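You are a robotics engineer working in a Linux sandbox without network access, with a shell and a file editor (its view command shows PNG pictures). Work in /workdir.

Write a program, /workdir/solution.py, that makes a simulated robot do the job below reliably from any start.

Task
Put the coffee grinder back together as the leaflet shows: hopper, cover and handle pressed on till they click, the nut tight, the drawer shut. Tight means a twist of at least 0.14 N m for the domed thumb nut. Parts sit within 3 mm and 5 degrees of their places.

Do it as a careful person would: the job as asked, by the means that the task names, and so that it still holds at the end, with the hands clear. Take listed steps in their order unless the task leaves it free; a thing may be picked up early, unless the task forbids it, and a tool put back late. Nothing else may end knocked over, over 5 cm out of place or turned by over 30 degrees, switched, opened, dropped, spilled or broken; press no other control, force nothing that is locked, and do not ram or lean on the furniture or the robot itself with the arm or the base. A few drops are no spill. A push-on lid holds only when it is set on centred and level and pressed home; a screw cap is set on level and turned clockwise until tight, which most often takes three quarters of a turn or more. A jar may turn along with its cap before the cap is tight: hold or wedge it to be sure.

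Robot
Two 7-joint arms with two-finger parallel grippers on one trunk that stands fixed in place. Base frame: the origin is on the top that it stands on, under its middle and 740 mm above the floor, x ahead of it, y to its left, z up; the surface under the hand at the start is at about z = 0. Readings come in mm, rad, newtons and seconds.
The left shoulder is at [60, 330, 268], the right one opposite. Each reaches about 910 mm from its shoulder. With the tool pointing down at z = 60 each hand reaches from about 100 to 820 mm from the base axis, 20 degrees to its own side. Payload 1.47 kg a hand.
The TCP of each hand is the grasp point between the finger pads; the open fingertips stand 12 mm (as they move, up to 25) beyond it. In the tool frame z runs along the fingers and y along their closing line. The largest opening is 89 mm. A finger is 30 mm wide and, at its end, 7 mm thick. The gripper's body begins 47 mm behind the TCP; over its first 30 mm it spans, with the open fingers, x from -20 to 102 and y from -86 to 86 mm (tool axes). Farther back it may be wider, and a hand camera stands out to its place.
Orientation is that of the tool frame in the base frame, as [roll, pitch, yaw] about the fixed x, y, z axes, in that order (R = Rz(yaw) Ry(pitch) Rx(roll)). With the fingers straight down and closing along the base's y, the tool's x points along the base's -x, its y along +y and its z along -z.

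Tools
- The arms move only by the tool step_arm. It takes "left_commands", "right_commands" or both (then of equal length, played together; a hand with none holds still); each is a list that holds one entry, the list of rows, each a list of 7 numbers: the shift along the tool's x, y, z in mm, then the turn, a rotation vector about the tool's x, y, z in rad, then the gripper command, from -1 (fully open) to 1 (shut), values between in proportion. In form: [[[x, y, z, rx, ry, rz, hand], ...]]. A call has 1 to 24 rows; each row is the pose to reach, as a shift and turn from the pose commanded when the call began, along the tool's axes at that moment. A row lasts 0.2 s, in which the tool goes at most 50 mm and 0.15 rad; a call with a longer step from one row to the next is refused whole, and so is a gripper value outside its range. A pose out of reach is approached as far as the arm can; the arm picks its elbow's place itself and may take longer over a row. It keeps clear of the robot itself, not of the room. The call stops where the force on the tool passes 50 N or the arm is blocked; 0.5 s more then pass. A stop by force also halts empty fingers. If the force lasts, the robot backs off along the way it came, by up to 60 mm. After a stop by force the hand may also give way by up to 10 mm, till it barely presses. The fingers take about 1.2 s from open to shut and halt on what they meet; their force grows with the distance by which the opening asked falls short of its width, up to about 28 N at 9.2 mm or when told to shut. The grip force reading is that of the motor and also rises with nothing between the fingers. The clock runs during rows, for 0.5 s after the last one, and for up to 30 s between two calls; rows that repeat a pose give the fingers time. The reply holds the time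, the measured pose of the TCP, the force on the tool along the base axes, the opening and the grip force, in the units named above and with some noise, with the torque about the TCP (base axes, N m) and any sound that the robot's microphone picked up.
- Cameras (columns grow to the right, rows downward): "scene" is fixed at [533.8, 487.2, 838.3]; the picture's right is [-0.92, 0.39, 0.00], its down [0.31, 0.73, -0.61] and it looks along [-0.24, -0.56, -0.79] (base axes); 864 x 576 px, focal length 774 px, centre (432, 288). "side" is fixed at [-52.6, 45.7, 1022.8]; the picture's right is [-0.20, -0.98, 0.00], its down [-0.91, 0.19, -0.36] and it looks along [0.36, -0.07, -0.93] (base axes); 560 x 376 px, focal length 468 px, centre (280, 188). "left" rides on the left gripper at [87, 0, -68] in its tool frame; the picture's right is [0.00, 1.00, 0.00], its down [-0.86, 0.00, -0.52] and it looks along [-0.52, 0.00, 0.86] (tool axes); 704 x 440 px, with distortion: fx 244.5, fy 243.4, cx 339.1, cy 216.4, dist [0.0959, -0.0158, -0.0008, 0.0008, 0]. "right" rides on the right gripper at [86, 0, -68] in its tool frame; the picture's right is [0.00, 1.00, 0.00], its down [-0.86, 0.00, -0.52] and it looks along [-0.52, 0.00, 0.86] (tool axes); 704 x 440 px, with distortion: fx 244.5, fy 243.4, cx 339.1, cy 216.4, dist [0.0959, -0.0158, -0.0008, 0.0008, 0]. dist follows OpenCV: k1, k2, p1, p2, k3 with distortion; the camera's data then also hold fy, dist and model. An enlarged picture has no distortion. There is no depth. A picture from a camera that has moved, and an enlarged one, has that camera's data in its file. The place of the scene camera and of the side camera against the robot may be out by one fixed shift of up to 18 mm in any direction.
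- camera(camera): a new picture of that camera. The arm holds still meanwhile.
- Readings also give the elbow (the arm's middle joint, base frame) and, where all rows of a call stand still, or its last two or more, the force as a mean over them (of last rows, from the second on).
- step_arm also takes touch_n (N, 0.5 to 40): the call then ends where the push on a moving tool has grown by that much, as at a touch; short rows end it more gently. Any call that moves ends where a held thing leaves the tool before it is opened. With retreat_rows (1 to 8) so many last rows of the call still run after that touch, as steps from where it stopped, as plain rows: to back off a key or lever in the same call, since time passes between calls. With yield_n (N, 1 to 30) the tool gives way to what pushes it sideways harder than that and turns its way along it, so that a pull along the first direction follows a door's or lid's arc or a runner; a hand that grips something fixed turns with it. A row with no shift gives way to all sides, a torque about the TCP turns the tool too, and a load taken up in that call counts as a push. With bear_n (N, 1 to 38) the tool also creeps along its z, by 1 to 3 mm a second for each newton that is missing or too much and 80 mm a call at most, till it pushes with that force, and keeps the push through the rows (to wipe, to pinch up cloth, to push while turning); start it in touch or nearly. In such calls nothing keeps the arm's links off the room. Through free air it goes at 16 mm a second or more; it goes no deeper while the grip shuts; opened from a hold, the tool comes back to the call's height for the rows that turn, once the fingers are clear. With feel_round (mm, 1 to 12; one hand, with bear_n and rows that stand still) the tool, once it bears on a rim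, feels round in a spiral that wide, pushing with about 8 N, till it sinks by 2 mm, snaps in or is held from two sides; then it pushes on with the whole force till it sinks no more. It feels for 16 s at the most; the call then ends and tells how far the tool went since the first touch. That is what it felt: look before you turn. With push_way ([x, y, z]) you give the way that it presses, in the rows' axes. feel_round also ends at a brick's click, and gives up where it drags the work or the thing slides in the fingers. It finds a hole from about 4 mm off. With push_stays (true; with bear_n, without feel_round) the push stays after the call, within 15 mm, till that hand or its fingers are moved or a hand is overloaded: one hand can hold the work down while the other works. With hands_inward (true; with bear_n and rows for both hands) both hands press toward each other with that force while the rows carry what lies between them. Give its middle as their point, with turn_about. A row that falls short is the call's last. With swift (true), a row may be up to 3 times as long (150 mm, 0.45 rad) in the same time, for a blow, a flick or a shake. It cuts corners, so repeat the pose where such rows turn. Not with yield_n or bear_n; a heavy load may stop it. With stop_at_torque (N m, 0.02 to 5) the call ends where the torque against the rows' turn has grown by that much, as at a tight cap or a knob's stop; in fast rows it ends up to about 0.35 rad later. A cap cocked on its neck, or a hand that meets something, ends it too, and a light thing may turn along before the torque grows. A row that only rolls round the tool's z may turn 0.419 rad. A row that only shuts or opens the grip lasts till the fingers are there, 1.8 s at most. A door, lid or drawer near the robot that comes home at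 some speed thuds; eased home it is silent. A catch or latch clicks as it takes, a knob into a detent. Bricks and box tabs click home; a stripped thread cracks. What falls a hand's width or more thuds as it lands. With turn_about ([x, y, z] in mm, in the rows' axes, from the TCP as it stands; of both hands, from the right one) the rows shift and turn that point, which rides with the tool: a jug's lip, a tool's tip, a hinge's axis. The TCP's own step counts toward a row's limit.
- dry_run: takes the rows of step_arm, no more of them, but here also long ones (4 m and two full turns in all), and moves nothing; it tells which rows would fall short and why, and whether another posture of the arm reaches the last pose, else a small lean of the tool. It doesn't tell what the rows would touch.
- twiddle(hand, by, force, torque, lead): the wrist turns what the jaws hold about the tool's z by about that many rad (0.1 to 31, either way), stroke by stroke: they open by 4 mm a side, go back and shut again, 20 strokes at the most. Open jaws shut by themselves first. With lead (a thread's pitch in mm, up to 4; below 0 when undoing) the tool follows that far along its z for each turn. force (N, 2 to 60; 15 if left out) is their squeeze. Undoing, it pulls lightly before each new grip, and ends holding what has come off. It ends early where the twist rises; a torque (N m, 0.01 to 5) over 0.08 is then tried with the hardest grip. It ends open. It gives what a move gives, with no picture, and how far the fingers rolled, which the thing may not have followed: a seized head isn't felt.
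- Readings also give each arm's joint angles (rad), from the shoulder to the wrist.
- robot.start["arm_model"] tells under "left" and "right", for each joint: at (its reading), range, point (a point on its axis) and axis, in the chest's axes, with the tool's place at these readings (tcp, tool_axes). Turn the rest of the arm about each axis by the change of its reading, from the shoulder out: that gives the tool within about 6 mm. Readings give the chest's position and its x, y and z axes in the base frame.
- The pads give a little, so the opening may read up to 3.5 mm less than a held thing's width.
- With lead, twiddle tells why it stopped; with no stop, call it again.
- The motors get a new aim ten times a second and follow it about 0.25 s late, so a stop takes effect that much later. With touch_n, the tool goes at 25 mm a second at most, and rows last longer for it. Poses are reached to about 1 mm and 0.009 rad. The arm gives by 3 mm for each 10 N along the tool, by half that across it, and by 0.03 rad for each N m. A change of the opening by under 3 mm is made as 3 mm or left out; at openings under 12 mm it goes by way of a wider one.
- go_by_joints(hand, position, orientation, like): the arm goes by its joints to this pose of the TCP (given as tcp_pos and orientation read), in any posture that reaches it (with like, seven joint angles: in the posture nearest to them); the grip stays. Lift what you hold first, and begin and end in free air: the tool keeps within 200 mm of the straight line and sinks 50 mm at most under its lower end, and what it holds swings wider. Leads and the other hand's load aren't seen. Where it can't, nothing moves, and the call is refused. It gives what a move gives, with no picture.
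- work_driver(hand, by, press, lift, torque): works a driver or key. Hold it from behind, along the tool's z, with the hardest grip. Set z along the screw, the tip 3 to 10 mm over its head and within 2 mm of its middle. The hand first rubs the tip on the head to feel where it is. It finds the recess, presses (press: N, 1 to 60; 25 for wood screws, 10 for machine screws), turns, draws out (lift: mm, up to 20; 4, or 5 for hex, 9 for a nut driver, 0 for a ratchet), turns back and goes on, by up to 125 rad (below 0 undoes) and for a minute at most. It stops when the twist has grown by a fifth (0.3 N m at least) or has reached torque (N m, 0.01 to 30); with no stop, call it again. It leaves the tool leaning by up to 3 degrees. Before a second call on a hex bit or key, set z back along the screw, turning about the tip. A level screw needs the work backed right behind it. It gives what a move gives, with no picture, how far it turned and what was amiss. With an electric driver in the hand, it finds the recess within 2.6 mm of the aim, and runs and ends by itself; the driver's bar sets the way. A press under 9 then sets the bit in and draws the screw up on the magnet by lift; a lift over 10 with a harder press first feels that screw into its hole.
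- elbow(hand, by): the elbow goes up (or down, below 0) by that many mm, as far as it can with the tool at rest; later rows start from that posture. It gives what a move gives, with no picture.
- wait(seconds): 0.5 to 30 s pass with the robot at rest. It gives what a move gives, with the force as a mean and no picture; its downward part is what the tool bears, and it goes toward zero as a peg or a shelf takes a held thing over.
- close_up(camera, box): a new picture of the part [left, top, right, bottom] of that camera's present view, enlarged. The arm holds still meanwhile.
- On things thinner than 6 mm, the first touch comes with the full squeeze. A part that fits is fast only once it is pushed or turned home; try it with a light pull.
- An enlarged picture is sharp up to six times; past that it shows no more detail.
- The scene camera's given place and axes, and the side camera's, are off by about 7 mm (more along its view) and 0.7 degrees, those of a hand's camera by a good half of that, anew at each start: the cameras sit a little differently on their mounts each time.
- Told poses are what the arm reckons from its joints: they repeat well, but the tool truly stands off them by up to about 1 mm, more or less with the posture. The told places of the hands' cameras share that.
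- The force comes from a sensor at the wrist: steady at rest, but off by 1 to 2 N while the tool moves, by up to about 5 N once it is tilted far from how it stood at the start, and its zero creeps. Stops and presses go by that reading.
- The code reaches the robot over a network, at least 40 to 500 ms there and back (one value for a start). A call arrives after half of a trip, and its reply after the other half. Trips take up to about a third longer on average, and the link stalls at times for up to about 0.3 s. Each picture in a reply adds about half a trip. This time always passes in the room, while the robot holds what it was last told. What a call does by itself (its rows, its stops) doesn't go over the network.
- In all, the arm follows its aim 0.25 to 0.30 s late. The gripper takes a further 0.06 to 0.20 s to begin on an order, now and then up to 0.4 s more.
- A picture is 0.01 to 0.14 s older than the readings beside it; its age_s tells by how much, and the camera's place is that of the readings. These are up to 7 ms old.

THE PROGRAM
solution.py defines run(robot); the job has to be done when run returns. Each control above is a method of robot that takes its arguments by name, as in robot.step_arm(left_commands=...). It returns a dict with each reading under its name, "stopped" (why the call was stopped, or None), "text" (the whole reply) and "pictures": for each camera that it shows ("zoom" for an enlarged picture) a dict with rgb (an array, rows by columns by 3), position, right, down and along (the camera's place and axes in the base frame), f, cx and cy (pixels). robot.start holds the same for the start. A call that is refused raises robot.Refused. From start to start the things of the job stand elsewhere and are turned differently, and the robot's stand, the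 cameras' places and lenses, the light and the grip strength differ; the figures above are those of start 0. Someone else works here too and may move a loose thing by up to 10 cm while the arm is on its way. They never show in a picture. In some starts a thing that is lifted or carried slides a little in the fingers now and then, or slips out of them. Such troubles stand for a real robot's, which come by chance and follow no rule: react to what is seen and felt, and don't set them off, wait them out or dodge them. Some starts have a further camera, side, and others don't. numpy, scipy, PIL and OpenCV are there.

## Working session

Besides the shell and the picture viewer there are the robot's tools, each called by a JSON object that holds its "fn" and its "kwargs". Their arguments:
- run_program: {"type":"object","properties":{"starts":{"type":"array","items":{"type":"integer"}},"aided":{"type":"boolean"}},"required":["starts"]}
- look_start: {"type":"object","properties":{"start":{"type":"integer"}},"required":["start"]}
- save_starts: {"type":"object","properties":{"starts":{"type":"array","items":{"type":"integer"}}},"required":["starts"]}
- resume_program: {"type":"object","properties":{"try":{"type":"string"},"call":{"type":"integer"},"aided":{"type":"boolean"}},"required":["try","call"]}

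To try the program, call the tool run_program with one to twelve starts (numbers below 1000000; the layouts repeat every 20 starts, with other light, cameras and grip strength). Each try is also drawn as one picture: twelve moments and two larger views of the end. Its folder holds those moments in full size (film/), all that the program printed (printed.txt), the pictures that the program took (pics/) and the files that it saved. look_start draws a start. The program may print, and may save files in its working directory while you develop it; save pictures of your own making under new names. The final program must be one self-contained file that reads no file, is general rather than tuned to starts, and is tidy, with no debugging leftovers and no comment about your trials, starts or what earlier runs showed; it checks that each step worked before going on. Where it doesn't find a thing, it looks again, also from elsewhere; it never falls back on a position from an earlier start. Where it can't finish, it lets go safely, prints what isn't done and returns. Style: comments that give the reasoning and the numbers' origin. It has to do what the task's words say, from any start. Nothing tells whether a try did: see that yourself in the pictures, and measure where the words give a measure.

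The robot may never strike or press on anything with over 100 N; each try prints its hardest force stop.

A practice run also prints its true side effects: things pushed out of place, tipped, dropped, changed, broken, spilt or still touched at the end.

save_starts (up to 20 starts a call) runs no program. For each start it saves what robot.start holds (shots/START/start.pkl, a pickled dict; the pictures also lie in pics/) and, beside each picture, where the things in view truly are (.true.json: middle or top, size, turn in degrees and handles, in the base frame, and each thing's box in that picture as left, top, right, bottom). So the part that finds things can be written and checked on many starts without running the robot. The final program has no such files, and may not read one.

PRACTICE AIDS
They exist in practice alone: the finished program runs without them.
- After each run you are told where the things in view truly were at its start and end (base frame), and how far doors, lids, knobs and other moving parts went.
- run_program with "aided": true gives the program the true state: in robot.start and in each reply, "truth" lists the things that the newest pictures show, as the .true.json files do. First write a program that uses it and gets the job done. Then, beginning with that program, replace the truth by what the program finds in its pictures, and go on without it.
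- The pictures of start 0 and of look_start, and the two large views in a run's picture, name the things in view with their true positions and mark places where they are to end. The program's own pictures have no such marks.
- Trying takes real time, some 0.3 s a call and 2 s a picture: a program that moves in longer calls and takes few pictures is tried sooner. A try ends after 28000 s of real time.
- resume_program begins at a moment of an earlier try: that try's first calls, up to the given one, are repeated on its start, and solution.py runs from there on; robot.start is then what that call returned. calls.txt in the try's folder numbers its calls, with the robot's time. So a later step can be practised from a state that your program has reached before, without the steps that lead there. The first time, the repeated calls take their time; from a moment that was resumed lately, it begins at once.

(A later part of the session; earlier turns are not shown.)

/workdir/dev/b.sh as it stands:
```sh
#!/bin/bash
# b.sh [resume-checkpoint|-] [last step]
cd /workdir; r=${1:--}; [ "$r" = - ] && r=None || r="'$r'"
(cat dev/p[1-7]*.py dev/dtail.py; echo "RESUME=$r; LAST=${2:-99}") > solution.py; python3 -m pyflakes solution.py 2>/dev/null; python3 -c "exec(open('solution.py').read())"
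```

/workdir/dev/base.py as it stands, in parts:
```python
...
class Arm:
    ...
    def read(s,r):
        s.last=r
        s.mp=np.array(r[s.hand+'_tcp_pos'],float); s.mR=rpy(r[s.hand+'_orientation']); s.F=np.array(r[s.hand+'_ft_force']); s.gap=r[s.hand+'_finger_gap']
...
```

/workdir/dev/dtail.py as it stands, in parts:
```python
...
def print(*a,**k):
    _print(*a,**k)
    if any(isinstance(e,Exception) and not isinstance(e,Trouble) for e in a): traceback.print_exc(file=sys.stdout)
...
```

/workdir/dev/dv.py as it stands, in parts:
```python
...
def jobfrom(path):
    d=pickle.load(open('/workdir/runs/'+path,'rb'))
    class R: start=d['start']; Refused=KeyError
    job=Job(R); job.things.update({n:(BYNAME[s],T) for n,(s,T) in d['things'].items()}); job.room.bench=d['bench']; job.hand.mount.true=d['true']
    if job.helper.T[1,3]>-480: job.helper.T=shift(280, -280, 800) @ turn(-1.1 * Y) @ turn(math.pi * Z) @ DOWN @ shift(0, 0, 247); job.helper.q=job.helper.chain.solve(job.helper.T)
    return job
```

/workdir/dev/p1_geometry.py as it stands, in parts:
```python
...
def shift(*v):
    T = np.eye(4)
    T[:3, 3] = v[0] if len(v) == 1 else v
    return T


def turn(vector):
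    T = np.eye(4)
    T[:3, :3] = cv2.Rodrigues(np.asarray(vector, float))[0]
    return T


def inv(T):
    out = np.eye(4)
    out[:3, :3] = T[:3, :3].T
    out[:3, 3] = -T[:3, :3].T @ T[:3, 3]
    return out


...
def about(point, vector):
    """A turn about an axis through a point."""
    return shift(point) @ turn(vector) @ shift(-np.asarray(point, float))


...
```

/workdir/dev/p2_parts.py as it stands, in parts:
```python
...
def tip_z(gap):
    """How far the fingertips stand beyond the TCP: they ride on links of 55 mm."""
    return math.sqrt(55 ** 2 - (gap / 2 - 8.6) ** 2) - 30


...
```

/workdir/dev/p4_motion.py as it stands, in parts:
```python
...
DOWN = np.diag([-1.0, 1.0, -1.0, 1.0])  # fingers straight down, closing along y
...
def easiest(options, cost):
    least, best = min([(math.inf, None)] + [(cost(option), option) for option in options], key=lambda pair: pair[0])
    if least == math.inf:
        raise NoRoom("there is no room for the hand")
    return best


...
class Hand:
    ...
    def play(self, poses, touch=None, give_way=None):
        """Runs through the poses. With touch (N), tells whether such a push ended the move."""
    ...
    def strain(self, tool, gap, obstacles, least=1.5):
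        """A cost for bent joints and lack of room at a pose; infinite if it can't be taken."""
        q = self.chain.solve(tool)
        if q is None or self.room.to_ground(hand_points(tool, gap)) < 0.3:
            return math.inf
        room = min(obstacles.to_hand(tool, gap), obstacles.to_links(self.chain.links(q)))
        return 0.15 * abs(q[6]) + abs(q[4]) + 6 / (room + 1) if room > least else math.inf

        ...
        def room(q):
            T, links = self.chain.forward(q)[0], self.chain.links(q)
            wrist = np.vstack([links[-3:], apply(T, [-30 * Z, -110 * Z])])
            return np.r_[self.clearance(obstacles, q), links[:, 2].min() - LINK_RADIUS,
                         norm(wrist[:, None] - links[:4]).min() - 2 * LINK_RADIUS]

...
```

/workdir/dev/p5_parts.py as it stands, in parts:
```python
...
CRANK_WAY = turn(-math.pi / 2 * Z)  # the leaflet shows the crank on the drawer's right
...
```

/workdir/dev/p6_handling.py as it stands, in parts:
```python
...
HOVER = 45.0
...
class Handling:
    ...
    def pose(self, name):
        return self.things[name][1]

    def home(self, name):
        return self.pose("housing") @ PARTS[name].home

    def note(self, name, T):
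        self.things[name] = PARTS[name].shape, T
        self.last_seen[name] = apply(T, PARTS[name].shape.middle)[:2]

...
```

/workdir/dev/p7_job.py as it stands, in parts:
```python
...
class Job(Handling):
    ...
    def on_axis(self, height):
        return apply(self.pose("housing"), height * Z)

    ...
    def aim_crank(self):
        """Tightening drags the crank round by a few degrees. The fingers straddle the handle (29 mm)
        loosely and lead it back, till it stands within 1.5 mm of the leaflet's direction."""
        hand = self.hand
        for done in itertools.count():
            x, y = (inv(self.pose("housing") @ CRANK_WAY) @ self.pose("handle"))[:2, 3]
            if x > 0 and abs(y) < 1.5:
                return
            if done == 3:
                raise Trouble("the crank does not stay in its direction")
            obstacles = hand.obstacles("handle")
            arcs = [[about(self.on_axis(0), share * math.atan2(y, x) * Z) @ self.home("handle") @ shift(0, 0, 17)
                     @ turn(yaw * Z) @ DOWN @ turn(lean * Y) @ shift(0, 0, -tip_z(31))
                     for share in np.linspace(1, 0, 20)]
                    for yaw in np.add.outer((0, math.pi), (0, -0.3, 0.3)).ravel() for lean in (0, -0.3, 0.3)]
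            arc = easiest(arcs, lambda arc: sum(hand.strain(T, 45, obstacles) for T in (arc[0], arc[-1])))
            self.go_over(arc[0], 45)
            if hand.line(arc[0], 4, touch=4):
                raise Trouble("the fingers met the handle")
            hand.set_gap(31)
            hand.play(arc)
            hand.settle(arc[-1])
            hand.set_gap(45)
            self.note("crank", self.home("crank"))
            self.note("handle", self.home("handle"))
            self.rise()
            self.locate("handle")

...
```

```bash
cd /workdir; export OMP_NUM_THREADS=1 OPENBLAS_NUM_THREADS=1; cat > dev/t37.py <<'EOF'
exec(open('/workdir/dev/dv.py').read())
for path in sys.argv[1:]:
  for deg in (-8,-3,3,8):
    job=jobfrom(path); hand=job.hand; self=job
    R=about(job.on_axis(0),math.radians(deg)*Z)
    job.note('crank',R@job.home('crank')); job.note('handle',R@job.home('handle'))
    x, y = (inv(self.pose("housing") @ CRANK_WAY) @ self.pose("handle"))[:2, 3]
    obstacles = hand.obstacles("handle"); out=[]
    for yaw in np.add.outer((0, math.pi), (0, -0.3, 0.3)).ravel():
        for lean in (0,-0.3,0.3):
            arc=[about(self.on_axis(0), share * math.atan2(y, x) * Z) @ self.home("handle") @ shift(0, 0, 17) @ turn(yaw * Z) @ DOWN @ turn(lean * Y) @ shift(0, 0, -tip_z(31)) for share in (1,0)]
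            c=sum(hand.strain(T, 45, obstacles) for T in arc); c2=hand.strain(shift(HOVER*Z)@arc[0],45,obstacles)
            if c<math.inf: out.append(f'y{yaw:.1f}l{lean}:{c:.1f}/{c2:.1f}')
    print(path,job.room.bench[:2,3].round(),deg,*out)
EOF
python3 dev/t37.py 049_start64/ck_9.pkl 047_start49/ck_9.pkl 046_start67/ck_9.pkl; grep -n "=====\|Trying\|STOP\|REFUSED\|While\|HEARD" runs/049_start64/printed.txt | tail -12
```

```text
049_start64/ck_9.pkl [ 422. -156.] -8 y0.0l0:1.8/0.7 y0.0l-0.3:1.9/0.7 y-0.3l0:1.7/0.7 y-0.3l-0.3:1.9/0.7 y0.3l-0.3:1.8/0.7 y3.1l0:1.2/0.4 y3.1l0.3:1.4/0.5 y2.8l0:1.3/0.5 y2.8l0.3:1.6/0.6 y3.4l0:1.1/0.4 y3.4l0.3:1.1/0.3
049_start64/ck_9.pkl [ 422. -156.] -3 y0.0l0:1.6/inf y0.0l-0.3:1.6/0.7 y-0.3l0:1.5/inf y-0.3l-0.3:1.7/0.7 y0.3l-0.3:1.6/0.7 y3.1l0:1.0/inf y3.1l0.3:1.1/0.4 y2.8l0:1.1/inf y2.8l0.3:1.4/0.5 y3.4l0:0.9/inf y3.4l0.3:0.8/0.3
049_start64/ck_9.pkl [ 422. -156.] 3 y0.0l0:1.6/inf y0.0l-0.3:1.6/0.7 y-0.3l0:1.6/inf y-0.3l-0.3:1.7/0.7 y3.1l0:1.0/inf y3.1l0.3:1.1/0.4 y2.8l0:1.1/inf y2.8l0.3:1.3/0.5 y3.4l0:0.9/inf y3.4l0.3:0.8/0.2
049_start64/ck_9.pkl [ 422. -156.] 8 y0.0l0:1.9/inf y0.0l-0.3:1.8/0.7 y-0.3l0:1.8/inf y-0.3l-0.3:1.9/0.7 y3.1l0:1.2/inf y3.1l0.3:1.3/0.4 y2.8l0:1.3/inf y2.8l0.3:1.5/0.5 y3.4l0:1.1/inf y3.4l0.3:1.0/0.2
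047_start49/ck_9.pkl [ 371. -104.] -8 y0.0l0:1.8/0.6 y0.0l-0.3:2.0/0.7 y0.0l0.3:2.1/0.8 y-0.3l0:1.7/0.6 y-0.3l-0.3:2.0/0.7 y-0.3l0.3:2.2/0.9 y0.3l-0.3:1.9/0.7 y3.1l0:1.2/0.3 y3.1l-0.3:1.5/0.6 y3.1l0.3:1.5/0.5 y2.8l0:1.2/0.4 y2.8l-0.3:1.7/0.6 y2.8l0.3:1.7/0.6 y3.4l0:1.0/0.3 y3.4l-0.3:1.3/inf y3.4l0.3:1.2/0.4
047_start49/ck_9.pkl [ 371. -104.] -3 y0.0l0:1.6/0.6 y0.0l-0.3:1.7/0.7 y0.0l0.3:1.9/inf y-0.3l0:1.5/0.6 y-0.3l-0.3:1.8/0.7 y-0.3l0.3:2.0/0.9 y0.3l-0.3:1.7/0.7 y3.1l0:0.9/0.3 y3.1l-0.3:1.3/inf y3.1l0.3:1.2/0.5 y2.8l0:1.0/0.4 y2.8l-0.3:1.5/0.6 y2.8l0.3:1.5/0.6 y3.4l0:0.8/0.3 y3.4l-0.3:1.1/inf y3.4l0.3:0.9/0.3
047_start49/ck_9.pkl [ 371. -104.] 3 y0.0l0:1.6/0.7 y0.0l-0.3:1.7/0.7 y0.0l0.3:1.9/inf y-0.3l0:1.5/0.6 y-0.3l-0.3:1.8/0.7 y-0.3l0.3:2.0/0.9 y3.1l0:0.9/0.3 y3.1l-0.3:1.2/inf y3.1l0.3:1.2/0.4 y2.8l0:1.0/0.4 y2.8l-0.3:1.4/0.6 y2.8l0.3:1.5/0.6 y3.4l0:0.8/0.3 y3.4l0.3:0.9/0.3
047_start49/ck_9.pkl [ 371. -104.] 8 y0.0l0:1.8/0.7 y0.0l-0.3:1.9/0.7 y0.0l0.3:2.1/inf y-0.3l0:1.7/0.6 y-0.3l-0.3:2.0/0.7 y-0.3l0.3:2.1/inf y3.1l0:1.1/0.3 y3.1l-0.3:1.4/inf y3.1l0.3:1.4/0.4 y2.8l0:1.2/0.4 y2.8l-0.3:1.6/inf y2.8l0.3:1.6/0.5 y3.4l0:1.0/0.3 y3.4l0.3:1.0/0.2
046_start67/ck_9.pkl [420. -54.] -8 y0.0l0:1.7/0.6 y0.0l-0.3:2.0/0.8 y0.0l0.3:2.1/0.8 y-0.3l0:1.6/0.6 y-0.3l-0.3:2.0/0.7 y-0.3l0.3:2.2/0.8 y0.3l0:1.8/0.7 y0.3l-0.3:1.9/0.7 y3.1l0:1.2/0.4 y3.1l-0.3:1.5/0.6 y3.1l0.3:1.6/0.6 y2.8l0:1.3/0.4 y2.8l-0.3:1.7/0.6 y2.8l0.3:1.8/0.6 y3.4l0:1.1/0.3 y3.4l-0.3:1.3/0.5 y3.4l0.3:1.3/0.4
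046_start67/ck_9.pkl [420. -54.] -3 y0.0l0:1.5/0.6 y0.0l-0.3:1.8/0.7 y0.0l0.3:1.9/0.8 y-0.3l0:1.4/0.6 y-0.3l-0.3:1.8/0.7 y-0.3l0.3:2.0/0.8 y0.3l0:1.6/0.7 y0.3l-0.3:1.7/0.7 y3.1l0:0.9/0.3 y3.1l-0.3:1.3/0.5 y3.1l0.3:1.3/0.5 y2.8l0:1.0/0.4 y2.8l-0.3:1.5/0.6 y2.8l0.3:1.6/0.6 y3.4l0:0.9/0.3 y3.4l-0.3:1.1/0.5 y3.4l0.3:1.1/0.4
046_start67/ck_9.pkl [420. -54.] 3 y0.0l0:1.5/0.6 y0.0l-0.3:1.8/0.7 y0.0l0.3:1.9/0.8 y-0.3l0:1.4/0.6 y-0.3l-0.3:1.8/0.7 y-0.3l0.3:1.9/0.8 y0.3l-0.3:1.7/0.7 y3.1l0:0.9/0.3 y3.1l-0.3:1.3/0.5 y3.1l0.3:1.3/0.5 y2.8l0:1.0/0.4 y2.8l-0.3:1.5/0.6 y2.8l0.3:1.5/0.6 y3.4l0:0.8/0.3 y3.4l-0.3:1.1/inf y3.4l0.3:1.0/0.3
046_start67/ck_9.pkl [420. -54.] 8 y0.0l0:1.8/0.7 y0.0l-0.3:2.0/0.7 y0.0l0.3:2.1/inf y-0.3l0:1.6/0.6 y-0.3l-0.3:2.0/0.7 y-0.3l0.3:2.1/0.9 y3.1l0:1.1/0.3 y3.1l-0.3:1.5/inf y3.1l0.3:1.5/0.5 y2.8l0:1.2/0.4 y2.8l-0.3:1.6/0.6 y2.8l0.3:1.7/0.6 y3.4l0:1.0/0.3 y3.4l-0.3:1.3/inf y3.4l0.3:1.2/0.3
162:[559 1008s] ===== crank
212:[697 1249s] ===== nut
238:[816 1609s] STOP twiddle it turns too hard, or the strokes slip, at about 0.19 N m
241:[818 1623s] STOP twiddle the twist at the wrist rose to the torque asked for
248:[836 1654s] ===== handle
266:[913 1816s] HEARD snap
271:Trying again: there is no room for the hand
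274:Trying again: there is no room for the hand
277:Trying again: there is no room for the hand
280:Trying again: there is no room for the hand
283:Trying again: there is no room for the hand
286:Trying again: there is no room for the hand
```

```bash
cd /workdir; python3 - <<'EOF'
p='dev/p7_job.py'; s=open(p).read()
s=s.replace('''            arc = easiest(arcs, lambda arc: sum(hand.strain(T, 45, obstacles) for T in (arc[0], arc[-1])))''','''            arc = easiest(arcs, lambda arc: sum(hand.strain(shift(h * Z) @ T, 45, obstacles)
                                                for T in (arc[0], arc[-1]) for h in (0, HOVER)))''')
open(p,'w').write(s)
EOF
dev/b.sh -
```

```text
(no output)
```

{"fn": "run_program", "kwargs": {"starts": [62,52], "aided": true}}

```text
start 62: the program ran to its end; ended at 1775 s after 1007 calls; force stops 0; side effects: none; picture: runs/050_start62/film.png
truly, at the start (base frame, mm): grounds drawer middle [233.0, -240.0, 29.0], turned -43.0 degrees; burr ring middle [261.0, -55.0, 26.0], turned -142.0 degrees; burr spindle middle [475.0, -180.0, 86.0], turned -90.0 degrees; knurled collar middle [475.0, -250.0, 20.0], turned -90.0 degrees; fibre washer middle [415.0, -250.0, 20.0], turned -90.0 degrees; grinder crank middle [435.0, -307.0, 9.0], turned -5.0 degrees; bean hopper middle [522.0, 196.0, 27.0], turned 158.0 degrees; hopper cover middle [343.0, 115.0, 29.0], turned -90.0 degrees; domed thumb nut middle [420.0, -180.0, 20.0], turned -90.0 degrees; crank handle middle [262.0, 36.0, 27.0], turned 101.0 degrees; grinder housing middle [420.0, -55.0, 58.0], turned -90.0 degrees; coffee grinder work board middle [365.0, -55.0, 21.0], turned -90.0 degrees; coffee grinder leaflet middle [633.0, -193.0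, 133.0], turned -90.0 degrees
truly, at the end (base frame, mm): grounds drawer middle [404.0, -55.0, 39.0], turned -90.0 degrees; burr ring middle [422.0, -55.0, 99.0], turned -127.0 degrees; burr spindle middle [422.0, -55.0, 139.0], turned -104.0 degrees; knurled collar middle [421.0, -55.0, 182.0], turned -41.0 degrees; fibre washer middle [421.0, -55.0, 189.0], turned -134.0 degrees; grinder crank middle [422.0, -93.0, 202.0], turned -89.0 degrees; bean hopper middle [421.0, -55.0, 127.0], turned 159.0 degrees; hopper cover middle [421.0, -55.0, 160.0], turned -103.0 degrees; domed thumb nut middle [422.0, -56.0, 214.0], turned 53.0 degrees; crank handle middle [423.0, -132.0, 215.0], turned 100.0 degrees; blue hand towel middle [208.0, -487.0, 585.0], its own corners [[335.0, -486.0, 433.0], [98.0, -480.0, 444.0], [73.0, -489.0, 456.0], [343.0, -496.0, 461.0]], 6% lying open; grinder housing middle [421.0, -55.0, 58.0], turned -90.0 degrees; coffee grinder work board middle [365.0, -55.0, 21.0], turned -90.0 degrees
] [ 0.   -0.01 -1.  ] [-1.9  3.2  2. ] 0.1
[918 1620s]   pinch 41 42.7 [ 416.8 -132.6  212.2] [-0.   -0.01 -1.  ] [-2.   3.5  1.3] 4.9
[921 1630s]   pinch 38 42.7 [ 416.8 -132.6  212.1] [-0.   -0.01 -1.  ] [-1.9  3.1  1.7] 11.4
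[922 1636s] HEARD snap
[924 1639s]   pinch 0 42.0 [ 416.8 -132.6  211.9] [-0.   -0.01 -1.  ] [-1.8  3.5  1.1] 24.3
[934 1653s]  fit look_closely handle 0.64 e187 [ 426.7 -130.4  214.6] y-0.2 t0.8 moved [ 0.3  0.5 -0.7] 0.5deg TRUE [425.0, -131.0, 215.0] y102.0 t1
[935 1653s]   peek housing [421.0, -55.0, 58.0] y-90.0 t0 | hopper [421.0, -55.0, 127.0] y159.0 t0 | cover [421.0, -55.0, 160.0] y-103.0 t0 | spindle [422.0, -55.0, 139.0] y-102.0 t1 | crank [424.0, -92.0, 202.0] y-87.0 t1 | nut [422.0, -56.0, 214.0] y54.0 t1 | handle [425.0, -131.0, 215.0] y102.0 t1
[951 1682s]  fit look_closely handle 0.53 e143 [ 424.9 -130.9  214.1] y-89.8 t0.4 moved [ 2.4 -0.8 -0.2] 0.4deg TRUE [424.0, -132.0, 215.0] y101.0 t1
[971 1716s]  fit look_closely handle 0.52 e141 [ 424.5 -131.2  214. ] y-89.8 t0.4 moved [ 2.1 -1.  -0.4] 0.4deg TRUE [423.0, -132.0, 215.0] y100.0 t1
[991 1750s]  fit look_closely handle 0.52 e143 [ 424.3 -131.1  214.1] y-89.8 t0.5 moved [ 1.8 -1.  -0.2] 0.5deg TRUE [423.0, -132.0, 215.0] y100.0 t1
Trying again: the crank does not stay in its direction
[994 1755s]   peek housing [421.0, -55.0, 58.0] y-90.0 t0 | hopper [421.0, -55.0, 127.0] y159.0 t0 | cover [421.0, -55.0, 160.0] y-103.0 t0 | spindle [422.0, -55.0, 139.0] y-104.0 t1 | crank [422.0, -93.0, 202.0] y-89.0 t1 | nut [422.0, -56.0, 214.0] y53.0 t1 | handle [423.0, -132.0, 215.0] y100.0 t1
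[1001 1765s]  fit look_closely handle 0.59 e165 [ 423.9 -131.2  214.2] y-89.8 t1.0 moved [-0.4 -0.1  0. ] 0.5deg TRUE [423.0, -132.0, 215.0] y100.0 t1
[1002 1765s]   peek housing [421.0, -55.0, 58.0] y-90.0 t0 | hopper [421.0, -55.0, 127.0] y159.0 t0 | cover [421.0, -55.0, 160.0] y-103.0 t0 | spindle [422.0, -55.0, 139.0] y-104.0 t1 | crank [422.0, -93.0, 202.0] y-89.0 t1 | nut [422.0, -56.0, 214.0] y53.0 t1 | handle [423.0, -132.0, 215.0] y100.0 t1
[1003 1767s] CHECKPOINT 10 real 2466 cpu 235
[1003 1767s] ===== last check
[1004 1767s]   peek housing [421.0, -55.0, 58.0] y-90.0 t0 | hopper [421.0, -55.0, 127.0] y159.0 t0 | cover [421.0, -55.0, 160.0] y-103.0 t0 | spindle [422.0, -55.0, 139.0] y-104.0 t1 | crank [422.0, -93.0, 202.0] y-89.0 t1 | nut [422.0, -56.0, 214.0] y53.0 t1 | handle [423.0, -132.0, 215.0] y100.0 t1
[1007 1775s] CHECKPOINT 11 real 2474 cpu 236
[1007 1775s] FINISHED

start 52: the program ran to its end; ended at 1623 s after 895 calls; force stops 0; side effects: none; picture: runs/050_start52/film.png
truly, at the start (base frame, mm): grounds drawer middle [183.0, -63.0, 29.0], turned 160.0 degrees; burr ring middle [186.0, 92.0, 26.0], turned 40.0 degrees; burr spindle middle [425.0, -180.0, 86.0], turned -90.0 degrees; knurled collar middle [425.0, -250.0, 20.0], turned -90.0 degrees; fibre washer middle [365.0, -250.0, 20.0], turned -90.0 degrees; grinder crank middle [325.0, -284.0, 22.0], turned -30.0 degrees; bean hopper middle [407.0, 204.0, 27.0], turned -105.0 degrees; hopper cover middle [293.0, 115.0, 29.0], turned -90.0 degrees; domed thumb nut middle [363.0, -160.0, 20.0], turned -25.0 degrees; crank handle middle [211.0, 178.0, 27.0], turned 82.0 degrees; grinder housing middle [370.0, -55.0, 58.0], turned -90.0 degrees; coffee grinder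 work board middle [315.0, -55.0, 21.0], turned -90.0 degrees; coffee grinder leaflet middle [580.0, -220.0, 133.0], turned -90.0 degrees; blue hand towel middle [158.0, -487.0, 585.0], its own corners [[285.0, -486.0, 433.0], [48.0, -479.0, 444.0], [23.0, -490.0, 456.0], [293.0, -497.0, 461.0]], 6% lying open
truly, at the end (base frame, mm): grounds drawer middle [354.0, -55.0, 39.0], turned -90.0 degrees; burr ring middle [372.0, -56.0, 99.0], turned 54.0 degrees; burr spindle middle [371.0, -56.0, 139.0], turned -105.0 degrees; knurled collar middle [371.0, -56.0, 182.0], turned -46.0 degrees; fibre washer middle [372.0, -57.0, 189.0], turned -30.0 degrees; grinder crank middle [372.0, -94.0, 202.0], turned -90.0 degrees; bean hopper middle [371.0, -56.0, 127.0], turned -91.0 degrees; hopper cover middle [371.0, -56.0, 160.0], turned -90.0 degrees; domed thumb nut middle [372.0, -57.0, 214.0], turned 173.0 degrees; crank handle middle [371.0, -133.0, 215.0], turned 81.0 degrees; grinder housing middle [371.0, -56.0, 58.0], turned -90.0 degrees; blue hand towel middle [158.0, -487.0, 585.0], its own corners [[285.0, -486.0, 433.0], [48.0, -479.0, 444.0], [23.0, -490.0, 456.0], [293.0, -497.0, 461.0]], 6% lying open; coffee grinder work board middle [315.0, -55.0, 21.0], turned -90.0 degrees
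 29 [ 1.75 -1.75 41.69]
[799 1465s]  fit pick handle 0.63 e63 [211.7 176.9  27.1] y-0.0 t0.0 moved [ 0.4 -0.7  0. ] 0.0deg TRUE [211.0, 178.0, 27.0] y82.0 t0
[811 1479s]  fit seen_in_hand handle 0.60 e25 [211.3 178.2  27. ] y0.1 t1.7 moved [-0.5  0.  -0.2] 1.6deg TRUE [211.0, 178.0, 27.0] y82.0 t1
[812 1481s]  gap 28.4
[817 1487s]  fit seen_in_hand handle 0.62 e43 [ 372.  -132.4  253.3] y-0.2 t1.0 moved [0.1 0.  0. ] 0.7deg TRUE [372.0, -132.0, 253.0] y82.0 t1
[817 1487s]  load [0. 0. 0.] y-0.0 t0.0 28.4 TRUE [372.0, -132.0, 253.0] y82.0 t1
[818 1489s]   force [ 374.2 -134.2  277.9] [-1.4  0.7  0.5]
[823 1499s]  fed handle [-0.7  0.2  1.9]
[832 1513s]  fit look_closely handle 0.54 e149 [ 372.4 -133.   215.2] y0.5 t0.8 moved [ 0.1 -0.3 -0.9] 0.8deg TRUE [372.0, -133.0, 216.0] y82.0 t1
[849 1544s]   pinch 47 47.2 [ 363.  -126.7  211. ] [ 0.  0. -1.] [-0.8  0.2  0.8] 0.1
[852 1548s]   pinch 41 43.2 [ 363.  -126.7  211.2] [ 0.  0. -1.] [-1.1  0.4  1.9] 4.6
[855 1558s]   pinch 38 42.9 [ 363.4 -126.5  211.3] [ 0.  0. -1.] [-1.3  0.8  1.1] 11.3
[856 1564s] HEARD snap
[858 1567s]   pinch 0 41.9 [ 363.4 -126.5  210.9] [ 0.  0. -1.] [-1.1  0.7  1.3] 27.6
[868 1581s]  fit look_closely handle 0.63 e180 [ 373.2 -133.2  214.3] y0.5 t0.6 moved [ 0.8 -0.2 -1. ] 0.3deg TRUE [373.0, -133.0, 215.0] y82.0 t1
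[869 1581s]   peek housing [371.0, -56.0, 58.0] y-90.0 t0 | hopper [371.0, -56.0, 127.0] y-91.0 t0 | cover [371.0, -56.0, 160.0] y-90.0 t0 | spindle [371.0, -56.0, 139.0] y-104.0 t1 | crank [372.0, -94.0, 202.0] y-89.0 t1 | nut [372.0, -57.0, 214.0] y174.0 t1 | handle [373.0, -133.0, 215.0] y82.0 t1
[889 1617s]  fit look_closely handle 0.54 e148 [ 371.9 -133.4  214. ] y-90.2 t0.5 moved [ 1.2 -1.2 -0.3] 0.5deg TRUE [371.0, -133.0, 215.0] y81.0 t1
[890 1617s]   peek housing [371.0, -56.0, 58.0] y-90.0 t0 | hopper [371.0, -56.0, 127.0] y-91.0 t0 | cover [371.0, -56.0, 160.0] y-90.0 t0 | spindle [371.0, -56.0, 139.0] y-105.0 t1 | crank [372.0, -94.0, 202.0] y-90.0 t1 | nut [372.0, -57.0, 214.0] y173.0 t1 | handle [371.0, -133.0, 215.0] y81.0 t1
[891 1619s] CHECKPOINT 10 real 2192 cpu 173
[891 1619s] ===== last check
[892 1619s]   peek housing [371.0, -56.0, 58.0] y-90.0 t0 | hopper [371.0, -56.0, 127.0] y-91.0 t0 | cover [371.0, -56.0, 160.0] y-90.0 t0 | spindle [371.0, -56.0, 139.0] y-105.0 t1 | crank [372.0, -94.0, 202.0] y-90.0 t1 | nut [372.0, -57.0, 214.0] y173.0 t1 | handle [371.0, -133.0, 215.0] y81.0 t1
[895 1622s] CHECKPOINT 11 real 2196 cpu 173
[895 1622s] FINISHED
```

```bash
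cd /workdir; for s in 62 52; do echo == $s; grep -n "=====\|Trying\|STOP\|REFUSED\|While\|HEARD\|put_down\|\] pick \| fed " runs/050_start$s/printed.txt | grep -v " fit " | cut -c1-170; done
```

```text
== 62
1:[0 0s] ===== finding the grinder
19:[65 132s] ===== drawer
29:[77 151s] pick ring lean 0.00 cost 1.1 gap 68 w 52.2 [ 0.    0.   46.64]
33:[94 180s] put_down [181.1  86.1   0. ] y0.0 t0.0
39:[111 205s] pick drawer lean 0.00 cost 0.9 gap 85 w 69 [20.    0.   30.52]
47:[141 256s]  fed drawer [ 2.8  0.7 -0.3]
52:[174 310s] ===== burr ring
56:[181 319s] pick ring lean 0.00 cost 1.5 gap 68 w 52.2 [ 0.    0.   46.64]
63:[209 361s]  fed ring [-0.7 -0.   0.4]
66:[219 376s] ===== spindle
68:[225 385s] pick spindle lean 0.00 cost 0.5 gap 24 w 7.9 [  0.    0.  130.8]
75:[254 435s]  fed spindle [-0.1 -0.2 -0. ]
78:[265 453s] ===== hopper
84:[271 461s] pick hopper lean 0.50 cost 3.2 gap 19 w 3.1 [-44.02  -6.6   63.4 ]
91:[302 525s]  fed hopper [-1.3  0.3 -1. ]
99:[333 572s] HEARD snap
104:[346 587s] ===== cover
111:[368 618s] pick cover lean 0.00 cost 0.6 gap 41 w 25 [ 0.    0.   50.86]
118:[399 675s]  fed cover [-0.6 -1.1  2. ]
132:[444 740s] HEARD snap
137:[454 754s] ===== collar
144:[477 785s] pick collar lean 0.00 cost 1.3 gap 46 w 29.7 [ 0.    0.   25.74]
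153:[510 835s]  fed collar [-0.5 -0.3  2.3]
156:[520 851s] ===== washer
163:[545 883s] pick washer lean 0.00 cost 2.5 gap 38 w 22.1 [ 0.   0.  25.7]
170:[573 928s]  fed washer [-0.2  0.   0.5]
173:[583 944s] ===== crank
182:[607 979s] pick crank lean 1.57 cost 10.0 gap 23 w 7 [ 29.45 -20.72   3.5 ]
186:[627 1007s] put_down [352.   88.5  21. ] y86.6 t90.0
194:[647 1035s] pick crank lean 1.00 cost 11.4 gap 36 w 20.2 [  0.   -24.19  26.92]
198:[664 1060s] put_down [360.8  94.1  10. ] y120.0 t0.0
207:[682 1087s] pick crank lean 0.00 cost 1.1 gap 36 w 20.2 [ 0.    0.   26.98]
214:[707 1128s]  fed crank [-0.2  0.1  0.3]
217:[719 1148s] ===== nut
224:[746 1190s] pick nut lean 0.40 cost 3.2 gap 38 w 21.6 [-1.2   0.69 30.97]
233:[776 1236s]  fed nut [-0.4 -0.4 -0.1]
240:[826 1466s] STOP twiddle it turns too hard, or the strokes slip, at about 0.19 N m
243:[832 1483s] STOP twiddle the twist at the wrist rose to the torque asked for
250:[852 1512s] ===== handle
255:[865 1534s] pick handle lean 0.00 cost 0.4 gap 45 w 29 [ 0.    0.   37.68]
262:[893 1574s]  fed handle [-0.1 -0.5  1.1]
267:[922 1636s] HEARD snap
274:Trying again: the crank does not stay in its direction
279:[1003 1767s] ===== last check
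== 52
1:[0 0s] ===== finding the grinder
18:[67 131s] ===== drawer
25:[73 139s] pick drawer lean 0.00 cost 1.4 gap 85 w 69 [20.    0.   30.52]
28:[90 166s] STOP step_arm stopped in row 5 (left hand): the held thing left the tool; the commanded pose is now the measured one
29:Trying again: it slipped out of the fingers
37:[101 180s] pick drawer lean 0.00 cost 1.1 gap 85 w 69 [20.    0.   30.52]
45:[129 246s]  fed drawer [ 3.9 -0.3  0.6]
50:[161 300s] ===== burr ring
54:[167 309s] pick ring lean 0.00 cost 1.9 gap 68 w 52.2 [ 0.    0.   46.64]
61:[196 356s]  fed ring [ 0.   0.2 -0.5]
64:[206 371s] ===== spindle
66:[212 379s] pick spindle lean 0.00 cost 0.5 gap 24 w 7.9 [  0.    0.  130.8]
69:[230 407s] STOP step_arm stopped in row 5 (left hand): the held thing left the tool; the commanded pose is now the measured one
70:Trying again: it slipped out of the fingers
74:[241 423s] pick spindle lean 0.00 cost 0.6 gap 24 w 7.9 [  0.    0.  130.8]
81:[270 474s]  fed spindle [0.1 0.4 0.5]
84:[281 492s] ===== hopper
87:[287 499s] pick hopper lean 0.50 cost 3.0 gap 19 w 3.1 [-40.59 -18.28  63.38]
94:[319 565s]  fed hopper [-0.2  0.5 -0.1]
102:[348 611s] HEARD snap
107:[359 624s] ===== cover
114:[381 655s] pick cover lean 0.00 cost 0.7 gap 41 w 25 [ 0.    0.   50.86]
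121:[412 712s]  fed cover [-0.4  0.6  0.3]
137:[459 778s] HEARD snap
142:[469 793s] ===== collar
149:[491 825s] pick collar lean 0.00 cost 1.3 gap 46 w 29.7 [ 0.    0.   25.74]
156:[517 868s]  fed collar [ 0.2 -0.6  0.9]
159:[527 884s] ===== washer
166:[551 916s] pick washer lean 0.00 cost 2.7 gap 38 w 22.1 [ 6.5  11.26 25.7 ]
173:[580 960s]  fed washer [ 0.1 -0.   0.8]
176:[590 976s] ===== crank
186:[611 1007s] pick crank lean 0.00 cost 2.6 gap 36 w 20.2 [-10.5    0.    28.98]
193:[636 1045s]  fed crank [-0.4 -0.1  0.4]
196:[648 1066s] ===== nut
204:[676 1111s] pick nut lean 0.60 cost 4.4 gap 38 w 21.6 [-0.86 -3.22 31.23]
213:[704 1160s]  fed nut [ 0.6 -0.4 -0.2]
220:[756 1396s] STOP twiddle the twist at the wrist rose to the torque asked for
223:[762 1412s] STOP twiddle the twist at the wrist rose to the torque asked for
230:[781 1440s] ===== handle
235:[793 1456s] pick handle lean 0.40 cost 2.1 gap 45 w 29 [ 1.75 -1.75 41.69]
242:[823 1499s]  fed handle [-0.7  0.2  1.9]
247:[856 1564s] HEARD snap
254:[891 1619s] ===== last check
```

```bash
cd /workdir; python3 - <<'EOF'
p='dev/p7_job.py'; s=open(p).read()
s=s.replace('''        loosely and lead it back, till it stands within 1.5 mm of the leaflet's direction."""''','''        loosely and lead it back, till it stands within 1.5 mm of the leaflet's direction. They go
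        on by 0.013 rad, which is their 1 mm of play."""''')
s=s.replace('''            arcs = [[about(self.on_axis(0), share * math.atan2(y, x) * Z) @ self.home("handle") @ shift(0, 0, 17)
                     @ turn(yaw * Z) @ DOWN @ turn(lean * Y) @ shift(0, 0, -tip_z(31))
                     for share in np.linspace(1, 0, 20)]''','''            arcs = [[about(self.on_axis(0), angle * Z) @ self.home("handle") @ shift(0, 0, 17)
                     @ turn(yaw * Z) @ DOWN @ turn(lean * Y) @ shift(0, 0, -tip_z(31))
                     for angle in np.linspace(math.atan2(y, x), -0.013 * np.sign(y), 20)]''')
open(p,'w').write(s)
EOF
grep -n "linspace(math.atan2" dev/p7_job.py; dev/b.sh -; df -h /workdir | tail -1; du -sh runs
```

```text
447:                     for angle in np.linspace(math.atan2(y, x), -0.013 * np.sign(y), 20)]
/dev/vda        252G  3.5G   78G   5% /
1.9G	runs
```

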